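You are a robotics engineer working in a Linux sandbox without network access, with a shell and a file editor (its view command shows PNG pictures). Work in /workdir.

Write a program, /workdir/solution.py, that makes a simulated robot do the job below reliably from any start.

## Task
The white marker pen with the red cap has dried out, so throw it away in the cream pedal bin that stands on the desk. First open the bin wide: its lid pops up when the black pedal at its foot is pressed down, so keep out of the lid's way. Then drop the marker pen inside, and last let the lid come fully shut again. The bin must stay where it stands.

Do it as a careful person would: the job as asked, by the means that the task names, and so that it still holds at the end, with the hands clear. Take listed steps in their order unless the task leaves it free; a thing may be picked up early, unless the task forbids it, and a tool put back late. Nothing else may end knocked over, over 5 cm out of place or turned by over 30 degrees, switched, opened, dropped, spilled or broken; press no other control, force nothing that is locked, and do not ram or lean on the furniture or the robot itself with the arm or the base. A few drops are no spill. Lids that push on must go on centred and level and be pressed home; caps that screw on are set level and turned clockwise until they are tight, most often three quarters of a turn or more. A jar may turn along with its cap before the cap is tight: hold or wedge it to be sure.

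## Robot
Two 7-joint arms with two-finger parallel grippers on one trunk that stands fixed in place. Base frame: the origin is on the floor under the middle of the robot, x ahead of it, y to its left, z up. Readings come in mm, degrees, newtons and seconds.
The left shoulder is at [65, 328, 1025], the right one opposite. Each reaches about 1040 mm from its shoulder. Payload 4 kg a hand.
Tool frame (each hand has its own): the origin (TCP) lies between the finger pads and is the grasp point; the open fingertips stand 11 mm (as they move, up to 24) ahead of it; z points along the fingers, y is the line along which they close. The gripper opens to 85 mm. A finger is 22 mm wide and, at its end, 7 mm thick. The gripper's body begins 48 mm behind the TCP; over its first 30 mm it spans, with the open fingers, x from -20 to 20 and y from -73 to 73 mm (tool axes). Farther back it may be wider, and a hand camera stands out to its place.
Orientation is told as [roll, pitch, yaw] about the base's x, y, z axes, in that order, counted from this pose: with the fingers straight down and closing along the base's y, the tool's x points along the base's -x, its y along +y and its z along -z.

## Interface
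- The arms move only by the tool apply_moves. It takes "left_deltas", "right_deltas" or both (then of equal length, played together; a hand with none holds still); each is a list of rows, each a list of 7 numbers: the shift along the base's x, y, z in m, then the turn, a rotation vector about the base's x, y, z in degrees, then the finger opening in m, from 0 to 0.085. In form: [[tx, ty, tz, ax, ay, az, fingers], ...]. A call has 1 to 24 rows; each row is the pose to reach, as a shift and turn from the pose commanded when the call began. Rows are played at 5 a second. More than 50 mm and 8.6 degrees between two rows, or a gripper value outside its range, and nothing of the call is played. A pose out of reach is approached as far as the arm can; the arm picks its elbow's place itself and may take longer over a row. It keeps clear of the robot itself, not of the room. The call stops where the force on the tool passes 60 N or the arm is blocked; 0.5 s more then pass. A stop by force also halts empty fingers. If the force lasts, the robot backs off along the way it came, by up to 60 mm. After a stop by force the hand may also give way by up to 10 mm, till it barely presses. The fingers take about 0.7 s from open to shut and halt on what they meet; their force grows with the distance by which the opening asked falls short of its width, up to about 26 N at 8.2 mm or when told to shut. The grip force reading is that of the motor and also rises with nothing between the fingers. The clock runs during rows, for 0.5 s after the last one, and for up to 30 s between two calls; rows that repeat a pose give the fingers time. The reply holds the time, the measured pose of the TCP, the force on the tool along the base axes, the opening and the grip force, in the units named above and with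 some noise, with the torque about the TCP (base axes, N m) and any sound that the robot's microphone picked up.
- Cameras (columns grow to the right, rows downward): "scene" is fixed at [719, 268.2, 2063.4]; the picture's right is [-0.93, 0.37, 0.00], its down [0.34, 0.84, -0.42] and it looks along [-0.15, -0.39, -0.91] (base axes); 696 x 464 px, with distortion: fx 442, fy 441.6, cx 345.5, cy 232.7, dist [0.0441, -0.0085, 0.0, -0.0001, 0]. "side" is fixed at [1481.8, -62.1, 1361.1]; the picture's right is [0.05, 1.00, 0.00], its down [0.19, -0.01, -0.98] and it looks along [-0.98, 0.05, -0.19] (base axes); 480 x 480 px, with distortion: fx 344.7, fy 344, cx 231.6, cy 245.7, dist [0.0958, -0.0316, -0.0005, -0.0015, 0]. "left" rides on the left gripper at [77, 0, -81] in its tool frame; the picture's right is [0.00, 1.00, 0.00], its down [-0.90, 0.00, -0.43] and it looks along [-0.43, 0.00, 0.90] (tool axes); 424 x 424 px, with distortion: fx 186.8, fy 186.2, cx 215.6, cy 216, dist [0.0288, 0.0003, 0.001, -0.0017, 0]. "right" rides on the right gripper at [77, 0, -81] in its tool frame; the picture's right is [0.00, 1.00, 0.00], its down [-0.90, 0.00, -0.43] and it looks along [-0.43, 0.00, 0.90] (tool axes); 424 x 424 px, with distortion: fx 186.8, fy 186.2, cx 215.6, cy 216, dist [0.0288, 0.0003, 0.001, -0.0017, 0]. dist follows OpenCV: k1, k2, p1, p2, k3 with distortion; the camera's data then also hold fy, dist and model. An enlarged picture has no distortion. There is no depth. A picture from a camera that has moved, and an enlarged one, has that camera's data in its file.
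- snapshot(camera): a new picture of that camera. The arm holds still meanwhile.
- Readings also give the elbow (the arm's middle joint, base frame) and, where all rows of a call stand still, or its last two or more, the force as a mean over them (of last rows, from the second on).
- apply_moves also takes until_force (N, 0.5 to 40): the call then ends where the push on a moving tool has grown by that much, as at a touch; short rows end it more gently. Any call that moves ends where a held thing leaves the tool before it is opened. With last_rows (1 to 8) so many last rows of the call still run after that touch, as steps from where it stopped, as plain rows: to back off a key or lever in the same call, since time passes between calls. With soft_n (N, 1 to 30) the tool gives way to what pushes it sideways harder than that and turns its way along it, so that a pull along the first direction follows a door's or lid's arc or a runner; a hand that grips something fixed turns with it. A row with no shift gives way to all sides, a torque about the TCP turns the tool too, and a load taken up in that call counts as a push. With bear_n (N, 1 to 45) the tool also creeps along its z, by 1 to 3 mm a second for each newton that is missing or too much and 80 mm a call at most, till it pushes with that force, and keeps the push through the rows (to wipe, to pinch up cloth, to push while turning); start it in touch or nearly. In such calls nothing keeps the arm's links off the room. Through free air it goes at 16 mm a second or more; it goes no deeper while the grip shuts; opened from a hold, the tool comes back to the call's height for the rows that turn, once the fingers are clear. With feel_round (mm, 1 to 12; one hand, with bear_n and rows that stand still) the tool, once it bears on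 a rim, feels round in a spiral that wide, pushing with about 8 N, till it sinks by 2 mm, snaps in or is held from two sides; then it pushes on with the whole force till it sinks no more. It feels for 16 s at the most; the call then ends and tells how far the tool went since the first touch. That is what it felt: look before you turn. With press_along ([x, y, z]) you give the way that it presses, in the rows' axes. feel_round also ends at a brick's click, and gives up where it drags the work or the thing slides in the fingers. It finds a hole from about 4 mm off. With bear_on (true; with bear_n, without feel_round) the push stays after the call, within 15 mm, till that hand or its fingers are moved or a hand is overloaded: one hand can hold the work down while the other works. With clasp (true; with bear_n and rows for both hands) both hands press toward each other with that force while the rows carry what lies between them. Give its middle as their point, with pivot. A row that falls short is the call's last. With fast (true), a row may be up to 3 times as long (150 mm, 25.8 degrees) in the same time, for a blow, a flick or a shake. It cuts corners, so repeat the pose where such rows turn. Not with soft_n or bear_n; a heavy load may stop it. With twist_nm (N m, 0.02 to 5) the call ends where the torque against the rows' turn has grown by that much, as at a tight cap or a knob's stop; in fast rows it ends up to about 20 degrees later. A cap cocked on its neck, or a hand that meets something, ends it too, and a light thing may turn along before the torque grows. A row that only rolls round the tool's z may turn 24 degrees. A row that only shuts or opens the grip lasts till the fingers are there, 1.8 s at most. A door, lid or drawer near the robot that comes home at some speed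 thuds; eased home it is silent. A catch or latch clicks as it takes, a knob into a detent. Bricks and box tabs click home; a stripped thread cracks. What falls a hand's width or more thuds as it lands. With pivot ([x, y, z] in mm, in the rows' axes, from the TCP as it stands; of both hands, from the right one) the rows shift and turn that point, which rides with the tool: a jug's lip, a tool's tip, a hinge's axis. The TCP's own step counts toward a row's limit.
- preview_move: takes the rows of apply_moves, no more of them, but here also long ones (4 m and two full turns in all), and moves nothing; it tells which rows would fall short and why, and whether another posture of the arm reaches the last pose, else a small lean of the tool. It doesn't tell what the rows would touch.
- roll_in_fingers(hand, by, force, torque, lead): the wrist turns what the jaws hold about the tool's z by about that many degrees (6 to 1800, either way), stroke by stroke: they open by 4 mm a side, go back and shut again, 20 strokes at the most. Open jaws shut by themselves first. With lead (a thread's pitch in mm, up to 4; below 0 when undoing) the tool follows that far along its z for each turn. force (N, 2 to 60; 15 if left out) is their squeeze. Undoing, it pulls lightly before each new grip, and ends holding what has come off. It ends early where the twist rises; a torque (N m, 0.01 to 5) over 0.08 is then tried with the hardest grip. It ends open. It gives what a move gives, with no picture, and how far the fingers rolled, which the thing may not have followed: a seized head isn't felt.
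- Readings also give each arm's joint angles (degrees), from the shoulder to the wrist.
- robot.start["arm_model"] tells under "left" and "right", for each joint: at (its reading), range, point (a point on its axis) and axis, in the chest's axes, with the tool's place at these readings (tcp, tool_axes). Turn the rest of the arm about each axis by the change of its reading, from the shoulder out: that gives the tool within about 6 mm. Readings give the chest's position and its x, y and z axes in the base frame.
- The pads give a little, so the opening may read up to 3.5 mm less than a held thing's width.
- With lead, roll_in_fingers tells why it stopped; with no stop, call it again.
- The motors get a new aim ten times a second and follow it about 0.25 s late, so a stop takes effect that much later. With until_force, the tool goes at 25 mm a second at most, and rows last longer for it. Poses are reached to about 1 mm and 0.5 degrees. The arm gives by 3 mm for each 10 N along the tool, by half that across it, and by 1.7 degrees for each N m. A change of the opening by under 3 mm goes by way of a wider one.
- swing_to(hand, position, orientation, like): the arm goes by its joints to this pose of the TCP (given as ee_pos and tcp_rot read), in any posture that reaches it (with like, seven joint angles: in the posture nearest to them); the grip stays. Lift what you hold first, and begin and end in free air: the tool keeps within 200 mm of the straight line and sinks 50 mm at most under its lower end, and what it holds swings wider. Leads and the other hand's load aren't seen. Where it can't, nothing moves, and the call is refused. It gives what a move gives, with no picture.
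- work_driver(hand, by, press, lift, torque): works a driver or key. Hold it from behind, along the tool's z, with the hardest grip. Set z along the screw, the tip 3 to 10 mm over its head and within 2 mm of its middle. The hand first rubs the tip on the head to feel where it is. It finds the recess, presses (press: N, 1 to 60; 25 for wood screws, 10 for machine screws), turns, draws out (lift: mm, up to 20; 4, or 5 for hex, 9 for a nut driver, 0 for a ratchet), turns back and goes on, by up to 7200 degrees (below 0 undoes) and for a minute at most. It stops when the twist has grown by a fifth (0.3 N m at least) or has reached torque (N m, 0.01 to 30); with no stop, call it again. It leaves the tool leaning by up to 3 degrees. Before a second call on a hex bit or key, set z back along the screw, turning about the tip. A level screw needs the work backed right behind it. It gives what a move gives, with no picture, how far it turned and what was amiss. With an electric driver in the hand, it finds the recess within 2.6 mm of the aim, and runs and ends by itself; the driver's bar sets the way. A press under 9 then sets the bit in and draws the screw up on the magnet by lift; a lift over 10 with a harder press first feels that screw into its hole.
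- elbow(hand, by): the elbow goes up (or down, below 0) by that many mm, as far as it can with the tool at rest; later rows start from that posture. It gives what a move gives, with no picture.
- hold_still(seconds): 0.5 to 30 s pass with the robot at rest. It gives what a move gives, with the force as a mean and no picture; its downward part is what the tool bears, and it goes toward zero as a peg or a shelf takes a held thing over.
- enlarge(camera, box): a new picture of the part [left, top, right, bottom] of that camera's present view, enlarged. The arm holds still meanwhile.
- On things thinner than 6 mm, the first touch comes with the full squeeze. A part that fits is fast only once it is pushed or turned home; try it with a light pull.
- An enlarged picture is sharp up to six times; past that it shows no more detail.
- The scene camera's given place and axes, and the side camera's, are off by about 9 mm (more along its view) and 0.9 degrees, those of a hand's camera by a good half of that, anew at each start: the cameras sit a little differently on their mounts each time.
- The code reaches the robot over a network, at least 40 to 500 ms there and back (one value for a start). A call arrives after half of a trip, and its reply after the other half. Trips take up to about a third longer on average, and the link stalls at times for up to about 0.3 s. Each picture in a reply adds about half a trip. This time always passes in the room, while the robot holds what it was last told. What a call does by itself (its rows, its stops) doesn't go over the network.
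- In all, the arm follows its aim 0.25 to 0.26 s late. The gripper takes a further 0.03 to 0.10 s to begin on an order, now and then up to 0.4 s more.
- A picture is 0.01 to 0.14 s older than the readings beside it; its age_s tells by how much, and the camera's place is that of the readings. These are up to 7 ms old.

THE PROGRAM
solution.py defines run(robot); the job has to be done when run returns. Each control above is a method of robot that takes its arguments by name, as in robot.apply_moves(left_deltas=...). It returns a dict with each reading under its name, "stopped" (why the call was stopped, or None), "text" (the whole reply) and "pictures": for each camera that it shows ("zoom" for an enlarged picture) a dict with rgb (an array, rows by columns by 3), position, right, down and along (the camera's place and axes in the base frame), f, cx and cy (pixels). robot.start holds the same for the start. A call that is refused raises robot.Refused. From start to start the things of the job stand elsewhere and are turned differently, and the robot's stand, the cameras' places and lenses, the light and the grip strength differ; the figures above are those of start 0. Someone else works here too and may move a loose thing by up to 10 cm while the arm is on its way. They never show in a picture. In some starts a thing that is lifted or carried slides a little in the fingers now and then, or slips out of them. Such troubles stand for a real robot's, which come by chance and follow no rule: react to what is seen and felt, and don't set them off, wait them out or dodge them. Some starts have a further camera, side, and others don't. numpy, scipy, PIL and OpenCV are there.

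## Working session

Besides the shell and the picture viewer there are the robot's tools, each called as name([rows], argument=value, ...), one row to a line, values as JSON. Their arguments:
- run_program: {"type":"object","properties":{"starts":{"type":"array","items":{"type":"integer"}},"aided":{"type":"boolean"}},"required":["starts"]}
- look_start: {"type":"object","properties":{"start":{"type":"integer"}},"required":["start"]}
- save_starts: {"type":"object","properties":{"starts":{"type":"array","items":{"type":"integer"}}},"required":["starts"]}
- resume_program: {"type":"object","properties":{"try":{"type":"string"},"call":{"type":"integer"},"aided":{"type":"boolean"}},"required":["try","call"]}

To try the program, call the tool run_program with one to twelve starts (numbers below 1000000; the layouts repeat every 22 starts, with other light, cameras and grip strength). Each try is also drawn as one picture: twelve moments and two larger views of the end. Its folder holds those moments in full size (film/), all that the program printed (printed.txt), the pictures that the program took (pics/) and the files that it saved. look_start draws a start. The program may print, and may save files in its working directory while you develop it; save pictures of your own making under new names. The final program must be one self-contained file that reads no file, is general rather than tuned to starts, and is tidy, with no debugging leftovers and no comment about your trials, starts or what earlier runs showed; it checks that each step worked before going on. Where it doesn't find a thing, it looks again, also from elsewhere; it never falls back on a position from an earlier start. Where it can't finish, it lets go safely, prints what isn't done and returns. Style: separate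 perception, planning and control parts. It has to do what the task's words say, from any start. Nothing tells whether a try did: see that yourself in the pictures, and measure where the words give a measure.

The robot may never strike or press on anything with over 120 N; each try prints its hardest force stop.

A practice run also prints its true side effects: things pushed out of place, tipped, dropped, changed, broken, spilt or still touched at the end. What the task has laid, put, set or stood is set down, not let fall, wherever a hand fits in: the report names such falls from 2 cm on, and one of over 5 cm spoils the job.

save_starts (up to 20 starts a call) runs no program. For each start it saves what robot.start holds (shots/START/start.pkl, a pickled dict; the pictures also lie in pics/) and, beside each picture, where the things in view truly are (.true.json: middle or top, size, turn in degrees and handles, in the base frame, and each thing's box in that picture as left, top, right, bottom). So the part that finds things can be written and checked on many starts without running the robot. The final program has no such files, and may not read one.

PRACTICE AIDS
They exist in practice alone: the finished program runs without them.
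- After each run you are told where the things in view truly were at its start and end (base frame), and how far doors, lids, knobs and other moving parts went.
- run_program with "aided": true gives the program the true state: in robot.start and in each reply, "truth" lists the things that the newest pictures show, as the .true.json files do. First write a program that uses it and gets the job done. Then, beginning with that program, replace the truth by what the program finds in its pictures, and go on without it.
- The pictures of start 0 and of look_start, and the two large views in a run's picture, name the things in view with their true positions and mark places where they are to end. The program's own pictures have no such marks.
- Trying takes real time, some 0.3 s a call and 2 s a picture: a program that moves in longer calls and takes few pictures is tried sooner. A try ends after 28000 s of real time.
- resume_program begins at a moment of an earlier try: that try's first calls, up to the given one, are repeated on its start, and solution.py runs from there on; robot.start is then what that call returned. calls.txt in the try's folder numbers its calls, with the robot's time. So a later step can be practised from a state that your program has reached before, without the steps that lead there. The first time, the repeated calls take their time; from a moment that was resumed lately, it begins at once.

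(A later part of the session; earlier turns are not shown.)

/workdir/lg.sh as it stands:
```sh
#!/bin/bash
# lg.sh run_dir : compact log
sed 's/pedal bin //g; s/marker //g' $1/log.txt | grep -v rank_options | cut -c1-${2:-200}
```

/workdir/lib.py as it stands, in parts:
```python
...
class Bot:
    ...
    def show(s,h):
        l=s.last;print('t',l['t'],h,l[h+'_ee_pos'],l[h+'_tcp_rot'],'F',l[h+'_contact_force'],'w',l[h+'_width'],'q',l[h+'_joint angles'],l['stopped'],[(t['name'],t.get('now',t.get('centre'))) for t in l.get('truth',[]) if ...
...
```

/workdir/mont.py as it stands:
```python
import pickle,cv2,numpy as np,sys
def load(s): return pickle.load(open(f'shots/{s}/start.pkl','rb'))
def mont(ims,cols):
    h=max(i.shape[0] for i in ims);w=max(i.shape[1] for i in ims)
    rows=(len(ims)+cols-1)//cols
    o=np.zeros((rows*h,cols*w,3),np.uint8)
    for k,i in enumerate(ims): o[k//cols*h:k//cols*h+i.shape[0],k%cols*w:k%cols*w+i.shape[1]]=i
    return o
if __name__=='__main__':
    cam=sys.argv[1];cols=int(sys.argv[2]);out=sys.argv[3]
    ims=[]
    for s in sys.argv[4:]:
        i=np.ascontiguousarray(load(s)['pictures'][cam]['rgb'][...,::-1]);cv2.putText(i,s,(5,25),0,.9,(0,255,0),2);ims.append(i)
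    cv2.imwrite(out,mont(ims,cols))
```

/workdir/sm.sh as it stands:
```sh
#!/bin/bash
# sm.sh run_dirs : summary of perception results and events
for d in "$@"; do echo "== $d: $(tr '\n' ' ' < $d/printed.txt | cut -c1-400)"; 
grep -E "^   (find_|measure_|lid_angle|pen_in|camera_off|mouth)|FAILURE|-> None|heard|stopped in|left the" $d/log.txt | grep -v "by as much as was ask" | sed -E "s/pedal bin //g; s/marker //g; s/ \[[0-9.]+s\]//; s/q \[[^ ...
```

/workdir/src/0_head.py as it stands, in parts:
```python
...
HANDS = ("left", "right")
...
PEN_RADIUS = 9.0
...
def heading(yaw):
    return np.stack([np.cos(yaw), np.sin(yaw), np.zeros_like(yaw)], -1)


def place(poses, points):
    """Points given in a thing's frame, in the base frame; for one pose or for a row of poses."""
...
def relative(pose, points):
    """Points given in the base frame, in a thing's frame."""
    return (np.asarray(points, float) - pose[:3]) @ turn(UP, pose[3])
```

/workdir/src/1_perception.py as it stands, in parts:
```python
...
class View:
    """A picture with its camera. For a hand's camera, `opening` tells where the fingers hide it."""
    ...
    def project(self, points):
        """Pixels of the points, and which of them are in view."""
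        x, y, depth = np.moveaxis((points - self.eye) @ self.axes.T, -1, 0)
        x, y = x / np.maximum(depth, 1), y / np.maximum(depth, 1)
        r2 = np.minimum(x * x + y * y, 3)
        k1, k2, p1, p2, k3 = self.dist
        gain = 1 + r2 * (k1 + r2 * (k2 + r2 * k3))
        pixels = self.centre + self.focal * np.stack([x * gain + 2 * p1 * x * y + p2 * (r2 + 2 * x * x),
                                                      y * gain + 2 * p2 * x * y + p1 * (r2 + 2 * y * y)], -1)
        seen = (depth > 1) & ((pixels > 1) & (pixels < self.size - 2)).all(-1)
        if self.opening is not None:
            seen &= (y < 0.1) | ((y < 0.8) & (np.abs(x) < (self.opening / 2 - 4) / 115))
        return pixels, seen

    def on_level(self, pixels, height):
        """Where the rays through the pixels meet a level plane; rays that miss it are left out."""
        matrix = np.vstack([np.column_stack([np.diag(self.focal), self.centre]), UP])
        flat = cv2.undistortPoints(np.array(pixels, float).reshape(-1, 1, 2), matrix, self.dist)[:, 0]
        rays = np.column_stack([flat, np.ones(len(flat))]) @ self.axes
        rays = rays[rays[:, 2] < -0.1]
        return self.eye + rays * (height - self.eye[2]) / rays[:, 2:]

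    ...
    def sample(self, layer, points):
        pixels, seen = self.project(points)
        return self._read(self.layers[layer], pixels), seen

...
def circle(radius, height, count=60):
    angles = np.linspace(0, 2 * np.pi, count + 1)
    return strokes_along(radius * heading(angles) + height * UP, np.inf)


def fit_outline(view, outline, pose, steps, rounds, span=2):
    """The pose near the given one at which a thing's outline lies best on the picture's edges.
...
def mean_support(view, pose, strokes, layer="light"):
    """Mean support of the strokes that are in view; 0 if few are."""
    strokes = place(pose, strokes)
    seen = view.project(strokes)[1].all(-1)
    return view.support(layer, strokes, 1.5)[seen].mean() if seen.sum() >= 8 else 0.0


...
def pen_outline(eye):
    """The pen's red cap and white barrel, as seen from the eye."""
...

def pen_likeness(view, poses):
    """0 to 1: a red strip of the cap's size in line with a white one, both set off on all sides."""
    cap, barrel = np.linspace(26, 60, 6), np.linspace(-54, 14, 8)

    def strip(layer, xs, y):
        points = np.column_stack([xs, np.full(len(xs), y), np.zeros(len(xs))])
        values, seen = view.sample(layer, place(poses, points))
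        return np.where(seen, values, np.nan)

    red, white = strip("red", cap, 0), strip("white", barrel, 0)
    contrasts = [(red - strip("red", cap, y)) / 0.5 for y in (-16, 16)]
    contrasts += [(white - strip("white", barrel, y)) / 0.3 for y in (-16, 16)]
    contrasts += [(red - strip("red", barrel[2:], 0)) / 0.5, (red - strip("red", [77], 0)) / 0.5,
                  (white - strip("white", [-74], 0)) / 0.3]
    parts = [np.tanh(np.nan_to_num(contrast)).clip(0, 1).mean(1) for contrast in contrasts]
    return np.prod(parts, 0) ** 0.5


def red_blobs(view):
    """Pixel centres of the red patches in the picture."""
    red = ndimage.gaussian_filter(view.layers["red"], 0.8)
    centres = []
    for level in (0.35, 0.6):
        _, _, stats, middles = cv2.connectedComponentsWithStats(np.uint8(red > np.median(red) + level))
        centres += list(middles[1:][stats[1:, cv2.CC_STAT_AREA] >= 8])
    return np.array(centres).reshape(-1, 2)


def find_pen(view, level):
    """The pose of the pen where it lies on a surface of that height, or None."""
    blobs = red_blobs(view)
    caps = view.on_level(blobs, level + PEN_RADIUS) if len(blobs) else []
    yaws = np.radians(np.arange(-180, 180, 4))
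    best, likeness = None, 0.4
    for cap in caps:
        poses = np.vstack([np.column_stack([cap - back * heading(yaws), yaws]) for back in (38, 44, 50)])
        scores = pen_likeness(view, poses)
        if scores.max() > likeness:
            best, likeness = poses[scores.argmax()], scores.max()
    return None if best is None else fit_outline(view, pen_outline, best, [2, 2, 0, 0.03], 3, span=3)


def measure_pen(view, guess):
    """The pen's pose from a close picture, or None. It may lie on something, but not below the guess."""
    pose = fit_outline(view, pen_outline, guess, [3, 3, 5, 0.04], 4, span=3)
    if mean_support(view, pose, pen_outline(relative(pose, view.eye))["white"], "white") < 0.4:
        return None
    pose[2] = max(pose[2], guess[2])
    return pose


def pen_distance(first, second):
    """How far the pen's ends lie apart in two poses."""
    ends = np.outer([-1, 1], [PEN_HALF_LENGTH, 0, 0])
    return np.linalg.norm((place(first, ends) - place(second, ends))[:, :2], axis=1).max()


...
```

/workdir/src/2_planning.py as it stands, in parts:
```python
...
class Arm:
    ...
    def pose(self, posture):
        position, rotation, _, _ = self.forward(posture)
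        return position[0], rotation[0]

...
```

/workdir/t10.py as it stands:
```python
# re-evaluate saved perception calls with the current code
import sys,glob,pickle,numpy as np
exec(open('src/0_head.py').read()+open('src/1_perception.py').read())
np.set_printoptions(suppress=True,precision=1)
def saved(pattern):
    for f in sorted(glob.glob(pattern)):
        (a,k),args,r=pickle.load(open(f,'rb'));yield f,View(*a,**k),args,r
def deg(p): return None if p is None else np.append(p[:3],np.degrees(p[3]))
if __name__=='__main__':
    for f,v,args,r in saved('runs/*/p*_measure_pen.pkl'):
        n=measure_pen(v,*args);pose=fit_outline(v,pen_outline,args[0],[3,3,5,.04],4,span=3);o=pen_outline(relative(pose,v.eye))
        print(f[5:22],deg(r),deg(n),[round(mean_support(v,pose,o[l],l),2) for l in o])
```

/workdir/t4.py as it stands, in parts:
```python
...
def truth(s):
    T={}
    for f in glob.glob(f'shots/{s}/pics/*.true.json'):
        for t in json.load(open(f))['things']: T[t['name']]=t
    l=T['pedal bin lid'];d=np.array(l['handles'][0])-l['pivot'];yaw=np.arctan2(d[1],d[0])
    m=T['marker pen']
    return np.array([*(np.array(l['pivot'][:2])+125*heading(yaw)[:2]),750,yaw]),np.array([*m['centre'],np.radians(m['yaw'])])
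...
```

View /workdir/v/a.png

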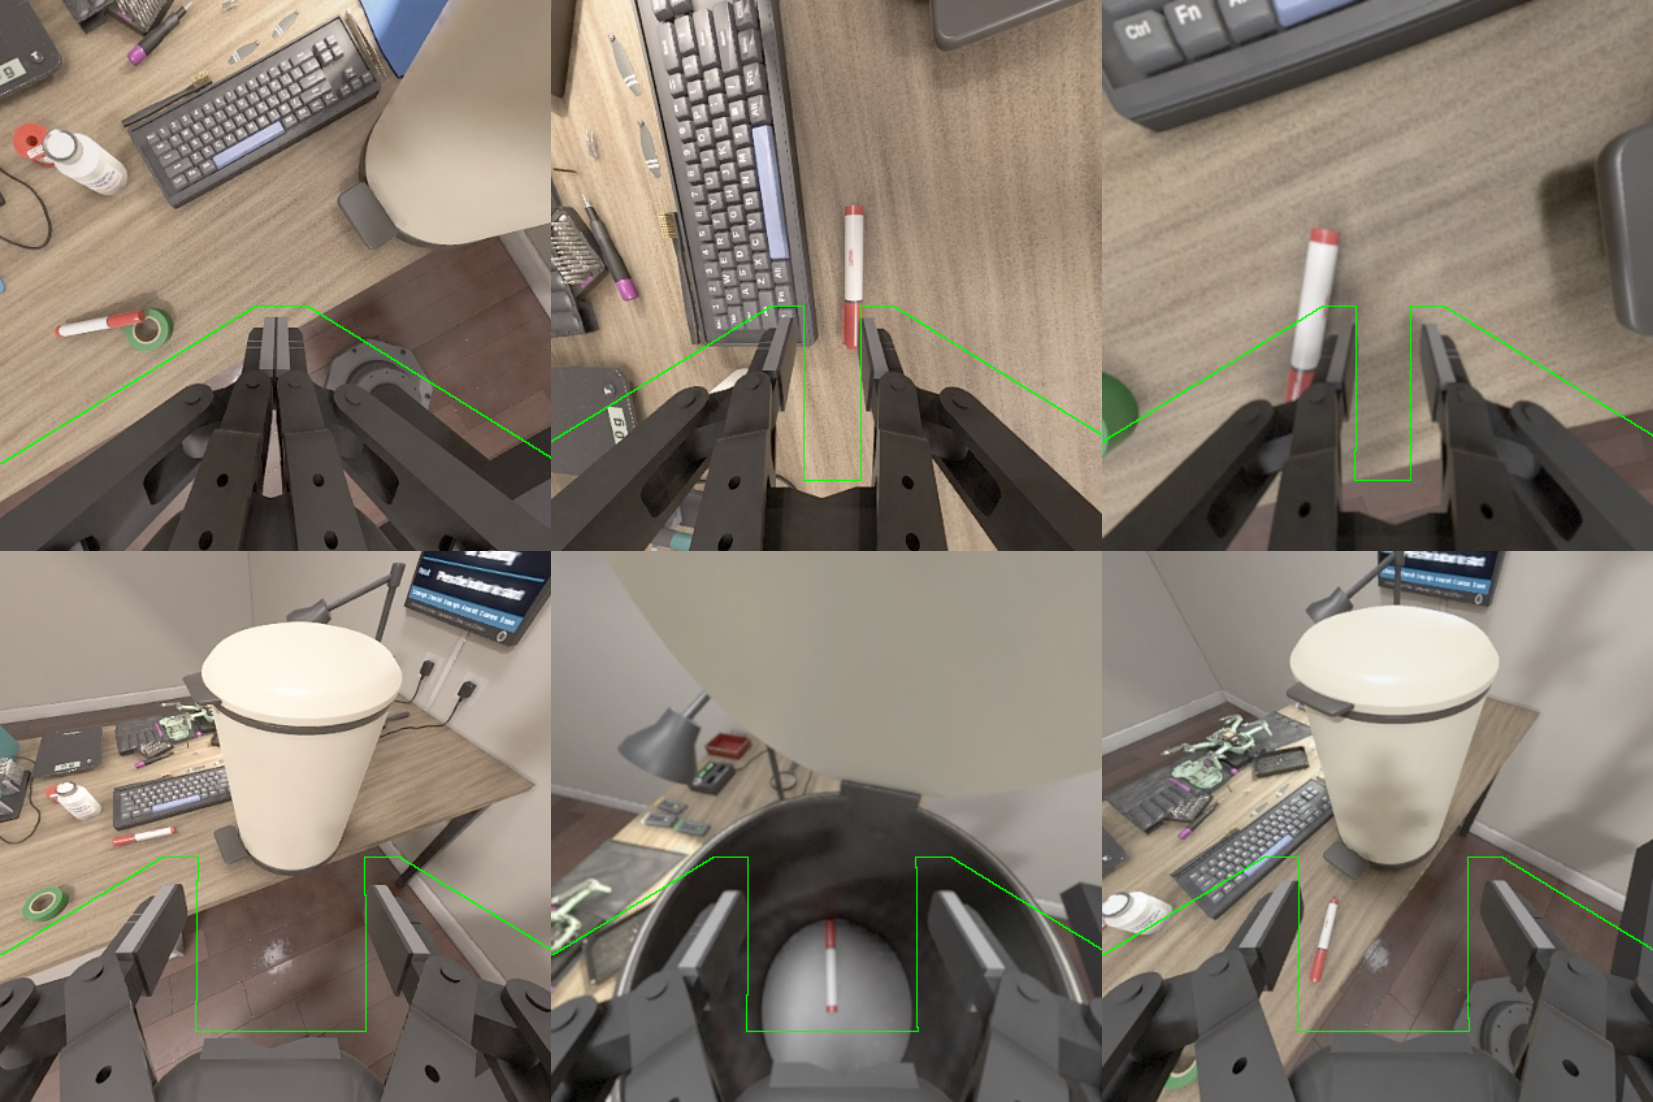

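```bash
cd /workdir && cp -r src src_012 && python - <<'EOF'
s=open('src/1_perception.py').read()
s=s.replace("""            seen &= (y < 0.1) | ((y < 0.8) & (np.abs(x) < (self.opening / 2 - 4) / 115))
""","""            aside = np.abs(x) - self.opening / 228
            seen &= (y < 0.11 + 0.6 * np.maximum(aside - 0.11, 0)) | ((y < 0.8) & (aside < -0.035))
""")
a=s.index('def pen_likeness');b=s.index('def red_blobs')
s=s[:a]+'''def pen_likeness(view, poses):
    """0 to 1: a red strip of the cap's size in line with a white one, both set off on all sides.

    A side or end that is out of view counts as half found; part of the cap and the barrel must show.
    """
    cap, barrel = np.linspace(26, 60, 6), np.linspace(-54, 14, 8)

    def strip(layer, xs, y):
        points = np.column_stack([xs, np.full(len(xs), y), np.zeros(len(xs))])
        values, seen = view.sample(layer, place(poses, points))
        return np.where(seen, values, np.nan)

    def clearness(contrast, unseen):
        count = np.isfinite(contrast).sum(1)
        return (np.nansum(np.tanh(contrast).clip(0, 1), 1) + 0.2 * unseen) / (count + 0.2)

    red, white = strip("red", cap, 0), strip("white", barrel, 0)
    contrasts = [(red - strip("red", cap, y)) / 0.5 for y in (-16, 16)]
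    contrasts += [(white - strip("white", barrel, y)) / 0.3 for y in (-16, 16)]
    contrasts += [(red - strip("red", [77], 0)) / 0.5, (white - strip("white", [-74], 0)) / 0.3]
    parts = [clearness(contrast, 0.6) for contrast in contrasts]
    parts.append(clearness((red - strip("red", barrel[:1:-1], 0)) / 0.5, 0.0))
    shown = (np.isfinite(red).sum(1) >= 3) & (np.isfinite(white).sum(1) >= 4)
    return shown * np.prod(parts, 0) ** 0.5


'''+s[b:]
a=s.index('def find_pen');b=s.index('def measure_pen')
s=s[:a]+'''def find_pen(view, level):
    """The pose of the pen where it lies on a surface of that height or on something low, or None."""
    blobs = red_blobs(view)
    yaws = np.radians(np.arange(-180, 180, 4))
    best, likeness = None, 0.4
    for raised, trust in ((0, 1.0), (30, 0.8)) if len(blobs) else ():
        for cap in view.on_level(blobs, level + raised + PEN_RADIUS):
            poses = np.vstack([np.column_stack([cap - back * heading(yaws), yaws]) for back in (32, 38, 44, 50)])
            scores = trust * pen_likeness(view, poses)
            if scores.max() > likeness:
                best, likeness = poses[scores.argmax()], scores.max()
    return None if best is None else fit_outline(view, pen_outline, best, [2, 2, 0, 0.03], 3, span=3)


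'''+s[b:]
open('src/1_perception.py','w').write(s)
EOF
cat > t12.py <<'EOF'
from t10 import *
def cands(view,level):
    blobs=red_blobs(view);yaws=np.radians(np.arange(-180,180,4));out=[]
    for raised,trust in ((0,1.),(30,.8)) if len(blobs) else ():
        for cap in view.on_level(blobs,level+raised+PEN_RADIUS):
            poses=np.vstack([np.column_stack([cap-back*heading(yaws),yaws]) for back in (32,38,44,50)])
            sc=trust*pen_likeness(view,poses);out.append((sc.max(),poses[sc.argmax()]))
    return sorted(out,key=lambda x:-x[0])
if __name__=='__main__':
  for f,v,args,r in saved(sys.argv[1] if len(sys.argv)>1 else 'runs/01[0-9]*/p*_find_pen.pkl'):
    c=cands(v,*args);n=find_pen(v,*args)
    if not c: print(f[5:22],'no cands');continue
    far=[x for x in c if pen_distance(x[1],c[0][1])>50]
    print(f[5:21],'H' if v.opening is not None else 'S',deg(r),'same' if r is not None and n is not None and pen_distance(r,n)<2 else deg(n),'%.2f'%c[0][0],'%.2f'%far[0][0] if far else '')
EOF
python t12.py | awk '{print}' | cut -c1-130
```

```text
010_start5/p03_f S [595.8 291.3 764.  -29.9] same 0.77 0.10
010_start5/p04_f H [613.  295.1 761.  -30.3] same 0.76 0.12
011_start0/p02_f S [728.9 158.6 724.   84.3] same 0.54 0.00
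011_start0/p04_f H [735.9 128.7 764.   84.4] same 0.72 0.05
011_start1/p02_f S [652.4 179.7 746.5  82.3] same 0.72 0.04
011_start1/p04_f H [682.2 196.5 761.   81.3] same 0.68 0.06
011_start1/p06_f H [608.  201.3 761.   85. ] same 0.60 0.09
011_start1/p07_f H [607.8 195.7 761.   84.9] same 0.75 0.08
011_start17/p02_ S [ 663.2 -225.3  736.5  134.6] same 0.70 0.27
011_start17/p04_ H [ 637.3 -230.2  760.5  133.9] same 0.75 0.06
011_start17/p07_ S [ 728.8 -215.8  736.5  136.4] same 0.73 0.27
011_start17/p09_ H [ 701.8 -220.3  760.   136. ] same 0.77 0.04
011_start2/p02_f S [687.  198.7 759.   40.3] same 0.76 0.29
011_start2/p04_f H [700.4 225.4 765.   40.7] same 0.45 0.08
011_start21/p02_ S [720.9 126.9 761.5 -86.6] same 0.55 0.04
011_start21/p04_ H [707.1 108.  764.  -85.9] same 0.47 0.06
011_start3/p02_f S [566.8 231.8 759.  -96.3] same 0.76 0.11
011_start3/p04_f H [582.7 244.9 759.  -96.4] same 0.76 0.04
011_start3/p06_f H [620.4 193.1 759.  -93.4] same 0.77 0.04
011_start3/p07_f H [621.8 191.9 759.  -93. ] same 0.72 0.03
012_start10/p02_ S [754.7 176.  764.   83.4] same 0.74 0.03
012_start10/p04_ H None [762.7 166.4 756.5  84.3] 0.66 0.13
012_start10/p05_ H [763.5 166.4 756.5  84.6] same 0.62 0.17
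012_start10/p06_ H None [763.1 166.4 756.5  83.1] 0.73 0.06
012_start10/p07_ H None [763.7 166.8 756.5  83.9] 0.62 0.19
012_start10/p08_ S [754.8 175.9 764.   83.4] same 0.73 0.03
012_start10/p09_ H None [763.1 166.5 756.5  84.4] 0.77 0.08
012_start10/p10_ H [763.6 166.6 756.5  84.1] same 0.63 0.19
012_start10/p11_ H None [763.3 166.2 756.5  83.6] 0.73 0.06
012_start10/p12_ H None [763.9 167.1 756.5  83.9] 0.62 0.16
012_start10/p13_ S [754.7 176.  764.   83.4] same 0.73 0.03
012_start10/p14_ H None [762.8 166.6 756.5  84.4] 0.78 0.08
012_start10/p15_ H None [763.7 166.6 756.5  84.3] 0.62 0.17
012_start10/p16_ S [754.7 176.  764.   83.4] same 0.73 0.03
012_start10/p18_ S [754.7 176.  764.   83.4] same 0.73 0.03
012_start10/p20_ H None [762.8 166.6 756.5  84.4] 0.78 0.08
012_start10/p21_ H None [763.8 166.5 756.5  83.9] 0.63 0.18
012_start10/p22_ S [754.7 176.  764.   83.4] same 0.73 0.03
012_start10/p23_ H None [762.9 166.5 756.5  84.4] 0.78 0.08
012_start10/p24_ H None [763.9 166.5 756.5  83.9] 0.62 0.15
012_start10/p25_ S [754.6 175.7 764.   83.4] same 0.73 0.03
012_start10/p26_ H None [763.1 166.5 756.5  84.4] 0.77 0.09
012_start10/p27_ H None [763.9 166.9 756.5  83.9] 0.63 0.17
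012_start10/p28_ S [754.7 176.  764.   83.4] same 0.73 0.03
012_start10/p29_ H None [763.3 166.4 756.5  84.4] 0.77 0.08
012_start10/p30_ H None [763.8 166.6 756.5  83.9] 0.62 0.17
012_start10/p31_ S [754.7 176.  764.   83.4] same 0.73 0.03
012_start10/p32_ H None [762.8 166.2 756.5  84.4] 0.77 0.12
012_start10/p33_ H None [763.7 166.3 756.5  83.9] 0.62 0.16
012_start10/p34_ S [754.8 175.9 764.   83.4] same 0.73 0.03
012_start10/p36_ S [754.7 176.  764.   83.4] same 0.74 0.03
012_start10/p38_ H None [762.8 166.3 756.5  84.4] 0.78 0.08
012_start10/p39_ H None [763.4 166.5 756.5  83.9] 0.62 0.17
012_start10/p40_ S [754.7 176.  764.   83.4] same 0.73 0.03
012_start10/p41_ H None [762.8 166.1 756.5  84.3] 0.75 0.08
012_start10/p42_ H None [763.4 166.8 756.5  84.7] 0.62 0.16
012_start10/p43_ S [754.8 175.9 764.   83.4] same 0.73 0.03
012_start10/p44_ H None [762.9 166.4 756.5  84.4] 0.78 0.08
012_start10/p45_ H None [763.5 166.6 756.5  84.7] 0.62 0.17
012_start10/p46_ S [754.8 175.9 764.   83.4] same 0.74 0.03
012_start10/p47_ H None [762.7 166.3 756.5  84.4] 0.77 0.06
012_start10/p48_ H None [763.3 166.4 756.5  84.7] 0.62 0.16
012_start10/p49_ S [754.8 175.9 764.   83.4] same 0.74 0.03
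012_start10/p50_ H None [762.7 166.3 756.5  84. ] 0.78 0.08
012_start10/p51_ H None [763.7 166.4 756.5  83.9] 0.62 0.15
012_start10/p52_ S [754.7 176.  764.   83.4] same 0.73 0.03
012_start10/p54_ S [754.8 175.9 764.   83.4] same 0.74 0.03
012_start10/p56_ H [763.5 167.3 756.5  83.4] same 0.80 0.08
012_start10/p59_ S [752.5 176.6 764.   83. ] same 0.72 0.04
012_start10/p61_ H [761.3 168.1 756.5  83. ] same 0.80 0.07
012_start10/p64_ S None [ 696.5  416.8  764.  -110.6] 0.64 0.00
012_start10/p65_f no cands
012_start10/p66_ S None None 0.07 0.04
012_start10/p67_ S None None 0.09 0.03
012_start10/p68_f no cands
012_start10/p69_f no cands
012_start10/p70_ S None [ 697.2  417.9  764.  -110.6] 0.67 
012_start10/p71_f no cands
012_start10/p72_f no cands
012_start10/p73_ S None [ 697.  418.  764. -111.] 0.67 
012_start10/p74_ H None [ 706.5  408.1  764.  -109.3] 0.70 0.13
012_start10/p75_f no cands
012_start10/p76_ H None None 0.18 0.14
012_start10/p77_f no cands
012_start11/p02_ S [ 576.5  297.7  759.  -145.7] same 0.46 0.10
012_start11/p04_ H [ 590.5  279.2  768.5 -146.1] same 0.59 0.04
012_start12/p02_ S [740.6 358.6 749.   48.1] same 0.79 0.39
012_start12/p04_ H [729.5 339.9 764.   47.9] same 0.80 0.03
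012_start13/p02_ S [612.3 170.7 739.  163.1] same 0.60 0.14
012_start13/p04_ H [614.1 185.5 760.5 162.8] same 0.64 0.03
012_start13/p06_ H None None 0.04 0.03
012_start13/p07_ H None [623.7 233.5 760.5 150.8] 0.58 0.18
012_start13/p08_ S [620.3 222.  739.  151.9] same 0.64 0.14
012_start13/p09_ H [617.4 238.1 760.5 151.9] same 0.46 0.28
012_start14/p02_ S [654.5 255.5 774.   57.7] same 0.63 0.08
012_start14/p04_ H [656.  231.6 769.5  57.3] same 0.81 0.06
012_start15/p02_ S [573.9 226.  754.   79.9] same 0.70 0.12
012_start15/p04_ H [586.2 225.7 760.5  79.9] same 0.75 0.06
012_start16/p02_ S [757.2 278.1 764.  -45.9] same 0.59 0.03
012_start16/p04_ H [732.4 266.4 760.5 -45.9] same 0.52 0.03
012_start4/p02_f S [621.6 214.4 746.5 -76. ] same 0.70 0.27
012_start4/p04_f H [593.2 208.  763.  -76.1] same 0.61 0.04
012_start6/p02_f S [632.8 235.7 756.5 151. ] same 0.76 0.07
012_start6/p04_f H [623.8 234.6 753.  151. ] same 0.66 0.04
012_start7/p02_f S [583.4 306.9 764.   71.9] same 0.71 0.14
012_start7/p04_f H [568.1 308.3 762.5  73.2] same 0.79 0.06
012_start8/p02_f S [663.2 253.  761.5  59.4] same 0.63 0.00
012_start8/p04_f H [655.1 220.7 770.   59.9] same 0.81 0.05
012_start9/p02_f S [604.2 179.5 759.  120.9] same 0.74 0.09
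012_start9/p04_f H [619.1 174.4 769.5 120.3] same 0.74 0.04
012_start9/p08_f S [604.5 178.3 759.  121.3] same 0.75 0.10
012_start9/p10_f H [619.1 173.6 769.5 120.4] same 0.74 0.04
```

```bash
cd /workdir && cat > t13.py <<'EOF'
from t12 import *
import cv2
from mont import mont
np.set_printoptions(precision=2)
def parts(view,pose):
    src=open('src/1_perception.py').read();a=src.index('def pen_likeness');b=src.index('def red_blobs')
    g=dict(globals());exec(src[a:b].replace('return shown * np.prod(parts, 0) ** 0.5','return np.array(parts)[:,0]'),g);return g['pen_likeness'](view,pose[None])
ims=[]
def draw(f,v,pose,txt):
    (a,k),_,_=pickle.load(open(f,'rb'));im=np.asarray(a[0]['rgb'],np.uint8)[...,::-1].copy()
    px,_=v.project(place(pose,[[-67,0,0],[20,0,0],[67,0,0]]));c=px.mean(0);r=max(np.abs(px-c).max()*1.6,30);s=300/(2*r)
    M=np.array([[s,0,150-s*c[0]],[0,s,150-s*c[1]]]);o=cv2.warpAffine(im,M,(300,300),flags=cv2.INTER_CUBIC)
    for p in px@M[:,:2].T+M[:,2]: cv2.circle(o,tuple(int(x) for x in p),2,(0,255,0),-1)
    cv2.putText(o,f[9:21]+' '+txt,(3,14),0,.45,(0,255,0),1);ims.append(o)
for pat,which in [('011_start2/p04',0),('011_start21/p04',0),('012_start11/p02',0),('012_start13/p09',0),('012_start16/p04',0),('012_start12/p02',1),('011_start2/p02',1),('011_start17/p02',1),('012_start13/p09',1),('012_start10/p07',1)]:
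    for f,v,args,r in saved('runs/'+pat+'*'):
        c=cands(v,*args);far=[x for x in c if pen_distance(x[1],c[0][1])>50];s,p=far[0] if which else c[0]
        q=fit_outline(v,pen_outline,p,[2,2,0,.03],3,span=3);o=pen_outline(relative(q,v.eye))
        print(pat,'%.2f'%s,parts(v,p),'refined %.2f'%pen_likeness(v,q[None])[0],parts(v,q),[round(mean_support(v,q,o[l],l),2) for l in o]);draw(f,v,p,'%.2f'%s)
cv2.imwrite('v/a.png',mont(ims,5))
EOF
python t13.py
```

```text
011_start2/p04 0.45 [0.68 0.68 0.98 0.98 0.68 0.91 0.75] refined 0.22 [0.46 0.44 0.99 0.98 0.48 0.97 0.52] [np.float64(0.55), np.float64(0.65)]
011_start21/p04 0.47 [0.7  0.7  0.98 0.97 0.68 0.99 0.72] refined 0.36 [0.59 0.59 0.98 0.99 0.59 0.99 0.65] [np.float64(0.58), np.float64(0.65)]
012_start11/p02 0.46 [0.65 0.69 0.98 0.99 0.66 0.98 0.75] refined 0.44 [0.63 0.68 0.98 0.99 0.65 0.98 0.74] [np.float64(0.5), np.float64(0.66)]
012_start13/p09 0.46 [0.67 0.67 0.98 0.98 0.67 0.98 0.74] refined 0.40 [0.64 0.64 0.97 0.97 0.62 0.98 0.71] [np.float64(0.48), np.float64(0.58)]
012_start16/p04 0.52 [0.72 0.71 0.98 0.98 0.7  0.99 0.78] refined 0.46 [0.69 0.67 0.98 0.98 0.66 0.98 0.72] [np.float64(0.59), np.float64(0.62)]
012_start12/p02 0.39 [0.86 0.85 0.69 0.7  0.85 0.6  0.84] refined 0.22 [0.84 0.83 0.45 0.38 0.85 0.6  0.81] [np.float64(0.5), np.float64(0.27)]
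011_start2/p02 0.29 [0.81 0.67 0.71 0.68 0.6  0.9  0.59] refined 0.13 [0.74 0.45 0.51 0.48 0.6  0.59 0.58] [np.float64(0.3), np.float64(0.31)]
011_start17/p02 0.27 [0.91 0.87 0.44 0.34 0.87 0.86 0.8 ] refined 0.13 [0.89 0.75 0.56 0.31 0.51 0.36 0.78] [np.float64(0.41), np.float64(0.24)]
012_start13/p09 0.28 [0.8  0.84 0.74 0.6  0.86 0.6  0.81] refined 0.04 [0.77 0.63 0.29 0.04 0.74 0.6  0.7 ] [np.float64(0.25), np.float64(0.08)]
012_start10/p07 0.19 [0.33 0.71 0.75 0.26 0.89 0.95 0.91] refined 0.04 [0.15 0.72 0.75 0.14 0.22 0.87 0.78] [np.float64(0.26), np.float64(0.28)]
```

View /workdir/v/a.png

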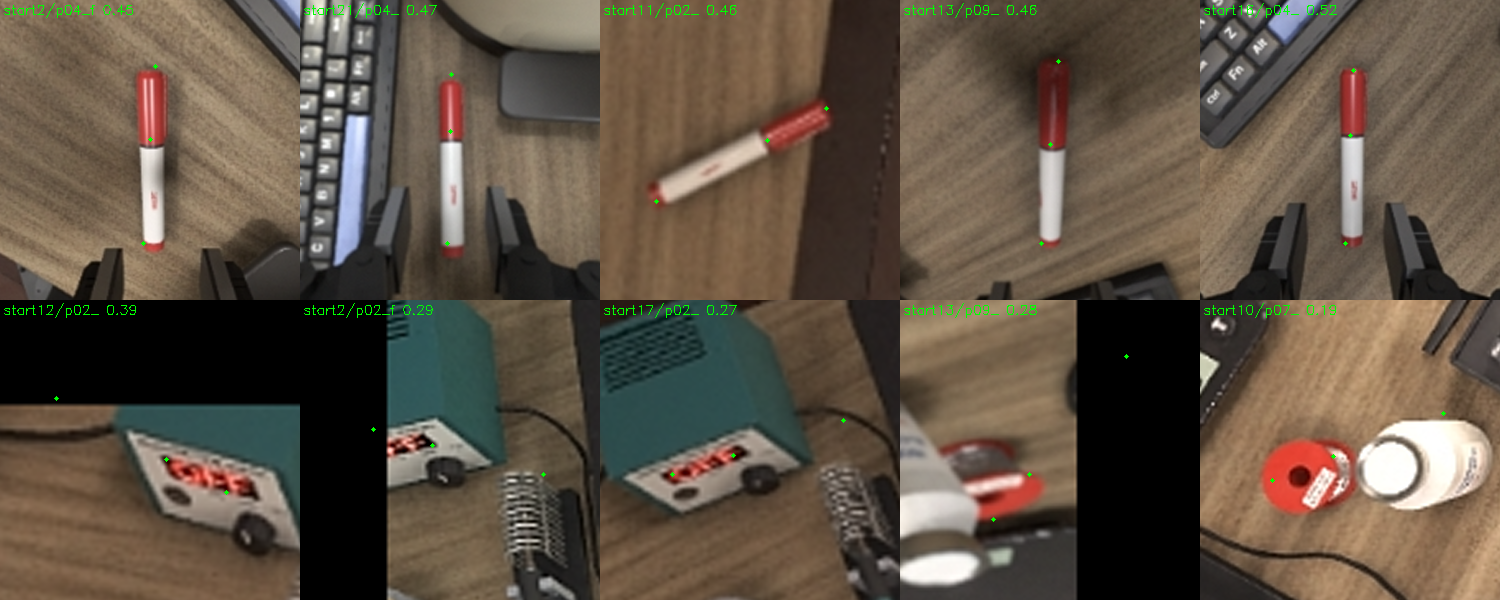

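```bash
cd /workdir && python - <<'EOF'
s=open('src/1_perception.py').read()
s=s.replace("""    red, white = strip("red", cap, 0), strip("white", barrel, 0)
""","""    red = np.fmax.reduce([strip("red", cap, y) for y in (-4, 0, 4)])
    white = strip("white", barrel, 0)
""")
a=s.index('def find_pen');b=s.index('def pen_distance')
s=s[:a]+'''def barrel_fits(view, pose):
    return mean_support(view, pose, pen_outline(relative(pose, view.eye))["white"], "white") > 0.4


def find_pen(view, level):
    """The pose of the pen where it lies on a surface of that height or on something low, or None."""
    blobs = red_blobs(view)
    yaws = np.radians(np.arange(-180, 180, 4))
    found = []
    for raised, trust in ((0, 1.0), (30, 0.8)):
        for cap in view.on_level(blobs, level + raised + PEN_RADIUS) if len(blobs) else ():
            poses = np.vstack([np.column_stack([cap - back * heading(yaws), yaws]) for back in (32, 38, 44, 50)])
            scores = trust * pen_likeness(view, poses)
            if scores.max() > 0.4:
                found.append((scores.max(), poses[scores.argmax()]))
    for _, pose in sorted(found, key=lambda item: -item[0]):
        pose = fit_outline(view, pen_outline, pose, [2, 2, 0, 0.03], 3, span=3)
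        if barrel_fits(view, pose):
            return pose
    return None


def measure_pen(view, guess):
    """The pen's pose from a close picture, or None."""
    pose = fit_outline(view, pen_outline, guess, [3, 3, 5, 0.04], 4, span=3)
    if not barrel_fits(view, pose):
        return None
    pose[2] = max(pose[2], guess[2])
    return pose


'''+s[b:]
open('src/1_perception.py','w').write(s)
EOF
cat > t14.py <<'EOF'
from t12 import *
exec(open('t4.py').read().split("if __name__")[0].split('\n',1)[1])
def stats(name,v,level,ref):
    c=cands(v,level);n=find_pen(v,level)
    def sup(p):
        q=fit_outline(v,pen_outline,p,[2,2,0,.03],3,span=3);return mean_support(v,q,pen_outline(relative(q,v.eye))['white'],'white')
    ok=[x for x in c if ref is not None and pen_distance(x[1],ref)<70];far=[x for x in c if ref is None or pen_distance(x[1],ref)>=70]
    return name,n is not None,n is not None and ref is not None and pen_distance(n,ref)<70,(ok[0][0],sup(ok[0][1]),ok[0][1][2]-level-9) if ok else None,(far[0][0],sup(far[0][1])) if far else None
R=[]
for f,v,args,r in saved('runs/01[0-9]*/p*_find_pen.pkl'):
    R.append(stats(f[5:21],v,args[0],r if r is not None else find_pen(v,*args)))
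for s in range(40):
    st=load(s);B,P=truth(s)
    for cam,p in st['pictures'].items():
        v=View(p,opening=85 if cam in HANDS else None);R.append(stats(f'{s}{cam}',v,750,P))
print('false finds',[r[0] for r in R if r[1] and not r[2]])
print('scene misses',[r[0] for r in R if 'scene' in r[0] and not r[1]])
for cam in('left','right','side'): print(cam,sum(r[2] for r in R if r[0].endswith(cam)))
T=[r for r in R if r[2]];print('low true',[(r[0],np.round(r[3],2).tolist()) for r in sorted(T,key=lambda r:r[3][0])[:8]])
print('low sup',[(r[0],np.round(r[3],2).tolist()) for r in sorted(T,key=lambda r:r[3][1])[:8]])
print('raised',[(r[0],np.round(r[3],2).tolist()) for r in T if r[3][2]>1])
F=[r for r in R if r[4]];print('high false',[(r[0],np.round(r[4],2).tolist()) for r in sorted(F,key=lambda r:-r[4][0])[:10]])
EOF
python t14.py
```

```text
false finds []
scene misses []
left 37
right 12
side 40
low true [('36right', [0.4, 0.6, 0.0]), ('26right', [0.41, 0.61, 0.0]), ('30left', [0.45, 0.59, 0.0]), ('23left', [0.48, 0.6, 0.0]), ('32left', [0.49, 0.64, 0.0]), ('10left', [0.5, 0.66, 0.0]), ('1left', [0.51, 0.64, 0.0]), ('39left', [0.51, 0.59, 0.0])]
low sup [('012_start10/p74_', [0.71, 0.54, 0.0]), ('19left', [0.7, 0.56, 0.0]), ('012_start13/p09_', [0.79, 0.58, 0.0]), ('36left', [0.53, 0.58, 0.0]), ('17left', [0.57, 0.58, 0.0]), ('30left', [0.45, 0.59, 0.0]), ('010_start5/p04_f', [0.8, 0.59, 0.0]), ('39left', [0.51, 0.59, 0.0])]
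raised []
high false [('12scene', [0.47, 0.27]), ('012_start12/p02_', [0.46, 0.28]), ('14right', [0.38, 0.62]), ('24right', [0.36, 0.65]), ('8right', [0.36, 0.62]), ('2right', [0.34, 0.63]), ('39side', [0.33, 0.67]), ('28scene', [0.32, 0.17]), ('011_start2/p02_f', [0.32, 0.31]), ('012_start13/p09_', [0.32, 0.08])]
```

```bash
cd /workdir && ./lg.sh runs/012_start9 200 | grep -n -A12 "measure_pedal" | grep -v plan_path | cut -c1-170 | head -40; grep -E "measure_bin|find_bin" runs/012_start9/log.txt; python - <<'EOF'
exec(open('t4.py').read().split("if __name__")[0])
B,P=truth(9);print(B,np.degrees(B[3]))
EOF
./sm.sh runs/012_start* 2>/dev/null | grep -E "start|measure_bin|measure_pedal" | cut -c1-100
```

```text
54:   measure_pedal #6 -> [ 683.  -101.5  760.5   91.7] [0.1s]
55-  t 81.8 r line [670.2, 56.9, 842.0] F [-0.4, -0.6, 1.6] w 0.0 q [44, 64, -14, 57, 65, 68, -110]  | other z 1210.3 F -0.9   [('lid', -0.0), ('pen', ([680.0, 184.0, 119
56-  t 84.7 r line [671.1, 56.8, 818.3] F [-1.8, 0.4, 2.9] w 0.0 q [44, 66, -14, 57, 67, 67, -112]  | other z 1210.3 F -0.7   [('lid', -0.0), ('pen', ([680.0, 184.0, 1195
57-!! FAILURE in open_lid the fingers missed the pedal
58-!! FAILURE in throw_pen_away the fingers missed the pedal
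59-## throw_pen_away [] t 84.7
60-## clear_away [] t 84.7
61-## release_lid [] t 84.7
62-  t 85.6 r line [669.2, 56.9, 839.3] F [0.6, -0.2, -0.3] w 0.0 q [44, 65, -14, 56, 65, 69, -110]  | other z 1210.2 F -0.4   [('lid', -0.0), ('pen', ([680.0, 184.0, 119
63-  t 87.3 r line [610.0, 113.4, 932.3] F [-0.4, -0.2, 0.0] w 0.0 q [51, 59, -17, 50, 62, 80, -105]  | other z 1210.2 F 0.4   [('lid', -0.0), ('pen', ([680.0, 184.0, 119
64-## park [] t 87.3
66-  t 91.6 r swing [564.6, 82.1, 1001.6] F [0.3, 0.4, 0.3] w 0.0 q [59, 46, -7, 72, 65, 75, -69]  dq 1 | other z 1210.2 F 0.7   [('lid', -0.0), ('pen', ([680.0, 184.0, 1
--
131:   measure_pedal #12 -> [ 681.5 -101.5  760.5   91.3] [0.2s]
132-  t 203.7 r line [668.9, 56.1, 843.8] F [0.6, 0.0, 0.9] w 0.0 q [44, 64, -14, 57, 65, 68, -110]  | other z 1209.6 F 0.4   [('lid', -0.0), ('pen', ([681.0, 184.0, 1194
133-  t 207.0 r line [670.6, 57.5, 818.7] F [0.0, 0.5, 0.4] w 0.0 q [44, 66, -14, 57, 67, 67, -112]  | other z 1209.6 F -0.7 stopped in row 12 (right hand): the force on 
134-  t 210.5 r line [671.1, 57.4, 793.1] F [-1.8, -2.0, 7.2] w 0.0 q [45, 68, -13, 57, 67, 65, -114]  | other z 1209.8 F 0.3  ['heard: click'] [('lid', 60.9), ('pen', ([
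135-  t 212.0 r line [671.2, 57.5, 790.1] F [-1.6, -2.2, 7.4] w 0.0 q [45, 69, -13, 57, 67, 65, -115]  | other z 1209.8 F -0.5   [('lid', 68.2), ('pen', ([681.0, 184.0, 1
136-  t 213.6 r line [671.1, 57.5, 790.0] F [-1.8, -3.2, 11.8] w 0.0 q [45, 69, -12, 57, 68, 65, -115]  | other z 1209.8 F -0.1   [('lid', 68.2), ('pen', ([681.0, 184.0, 
137-  t 215.1 r line [671.3, 57.7, 789.9] F [-5.6, -4.3, 15.1] w 0.0 q [45, 69, -12, 57, 68, 65, -115]  | other z 1210.0 F -1.0   [('lid', 68.2), ('pen', ([681.0, 184.0, 
138-   lid_angle #13 -> 69.0 deg [0.3s]
139-## drop_pen [] t 215.1
140-## reach_over_mouth [] t 215.1
142-  t 218.4 l swing [673.4, 188.4, 1210.6] F [0.2, -0.3, -0.7] w 17.0 q [37, 26, 66, 76, -72, 76, 75]  dq 1 | other z 789.9 F 15.2   [('lid', 68.2), ('pen', ([681.0, 18
143-  t 221.5 l line [676.8, -60.6, 1196.4] F [-0.4, -0.7, -0.8] w 17.0 q [59, 35, 65, 66, -68, 60, 50]  | other z 789.9 F 16.2   [('lid', 68.2), ('pen', ([684.0, -66.0, 
   find_bin #1 -> [672. -98. 750.  90.] [1.8s]
   measure_bin #3 -> ([ 678.  -101.5  760.5   90.9], True) [1.0s]
   find_bin #7 -> [672. -98. 750.  90.] [1.2s]
   measure_bin #9 -> ([ 678.5 -101.5  760.5   90.9], True) [0.8s]
[ 680.         -100.          750.            1.57079633] 90.0
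== runs/012_start10: Setback: the pen does not lie still. Setback: the pen does not lie still. Setba
 camera_offset -> [1.2 2.2 6.6]; camera_offset -> [-4.4 1.2 4.8]; find_bin #1 -> [ 647. -152. 755. 9
== runs/012_start11: Done: the pen is in the bin and the lid is shut. 
 camera_offset -> [ 5.2 2.8 -3.6]; camera_offset -> [12. 5.8 -6.3]; find_bin #1 -> [664. -34. 750. 9
== runs/012_start12: Done: the pen is in the bin and the lid is shut. 
 camera_offset -> [10. 1. -2.1]; camera_offset -> [11.8 -1. -2.1]; find_bin #1 -> [692. -37. 740. 90
== runs/012_start13: Done: the pen is in the bin and the lid is shut. 
 camera_offset -> [ 2. -3.6 9.6]; camera_offset -> [-1.2 -0. 4.5]; find_bin #1 -> [ 631. -114. 730. 
== runs/012_start14: Done: the pen is in the bin and the lid is shut. 
 camera_offset -> [ 8.4 1. -15.3]; camera_offset -> [ 2. -3.4 -0.3]; find_bin #1 -> [ 594. -184. 765
== runs/012_start15: Done: the pen is in the bin and the lid is shut. 
 camera_offset -> [ 3. 3.2 -3. ]; camera_offset -> [ 5.2 1.4 -10.5]; find_bin #1 -> [621. -50. 745. 
== runs/012_start16: Done: the pen is in the bin and the lid is shut. 
 camera_offset -> [ 4. -0.6 2.7]; camera_offset -> [ 10. -4.6 -19.8]; find_bin #1 -> [702. -40. 755.
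== runs/012_start4: Done: the pen is in the bin and the lid is shut. 
 camera_offset -> [-2.8 -1.4 -1.8]; camera_offset -> [ 0.4 0.4 -2.4]; find_bin #1 -> [655. -97. 737.
== runs/012_start6: Done: the pen is in the bin and the lid is shut. 
 camera_offset -> [-5.4 0.2 10.2]; camera_offset -> [ 6. -1.6 6.6]; find_bin #1 -> [ 633. -146. 747.
== runs/012_start7: Done: the pen is in the bin and the lid is shut. 
 camera_offset -> [-1.6 2.2 0.6]; camera_offset -> [-0.4 3.8 5.7]; find_bin #1 -> [ 689. -106. 755. 
== runs/012_start8: Done: the pen is in the bin and the lid is shut. 
 camera_offset -> [ 11.6 -2.6 -14.7]; camera_offset -> [-2.8 -2.2 7.2]; find_bin #1 -> [682. -76. 75
== runs/012_start9: Setback: the fingers missed the pedal. Done: the pen is in the bin and the lid i
 camera_offset -> [ 6. -4.6 -5.1]; camera_offset -> [ 8.4 2.8 -11.4]; find_bin #1 -> [672. -98. 750.
```

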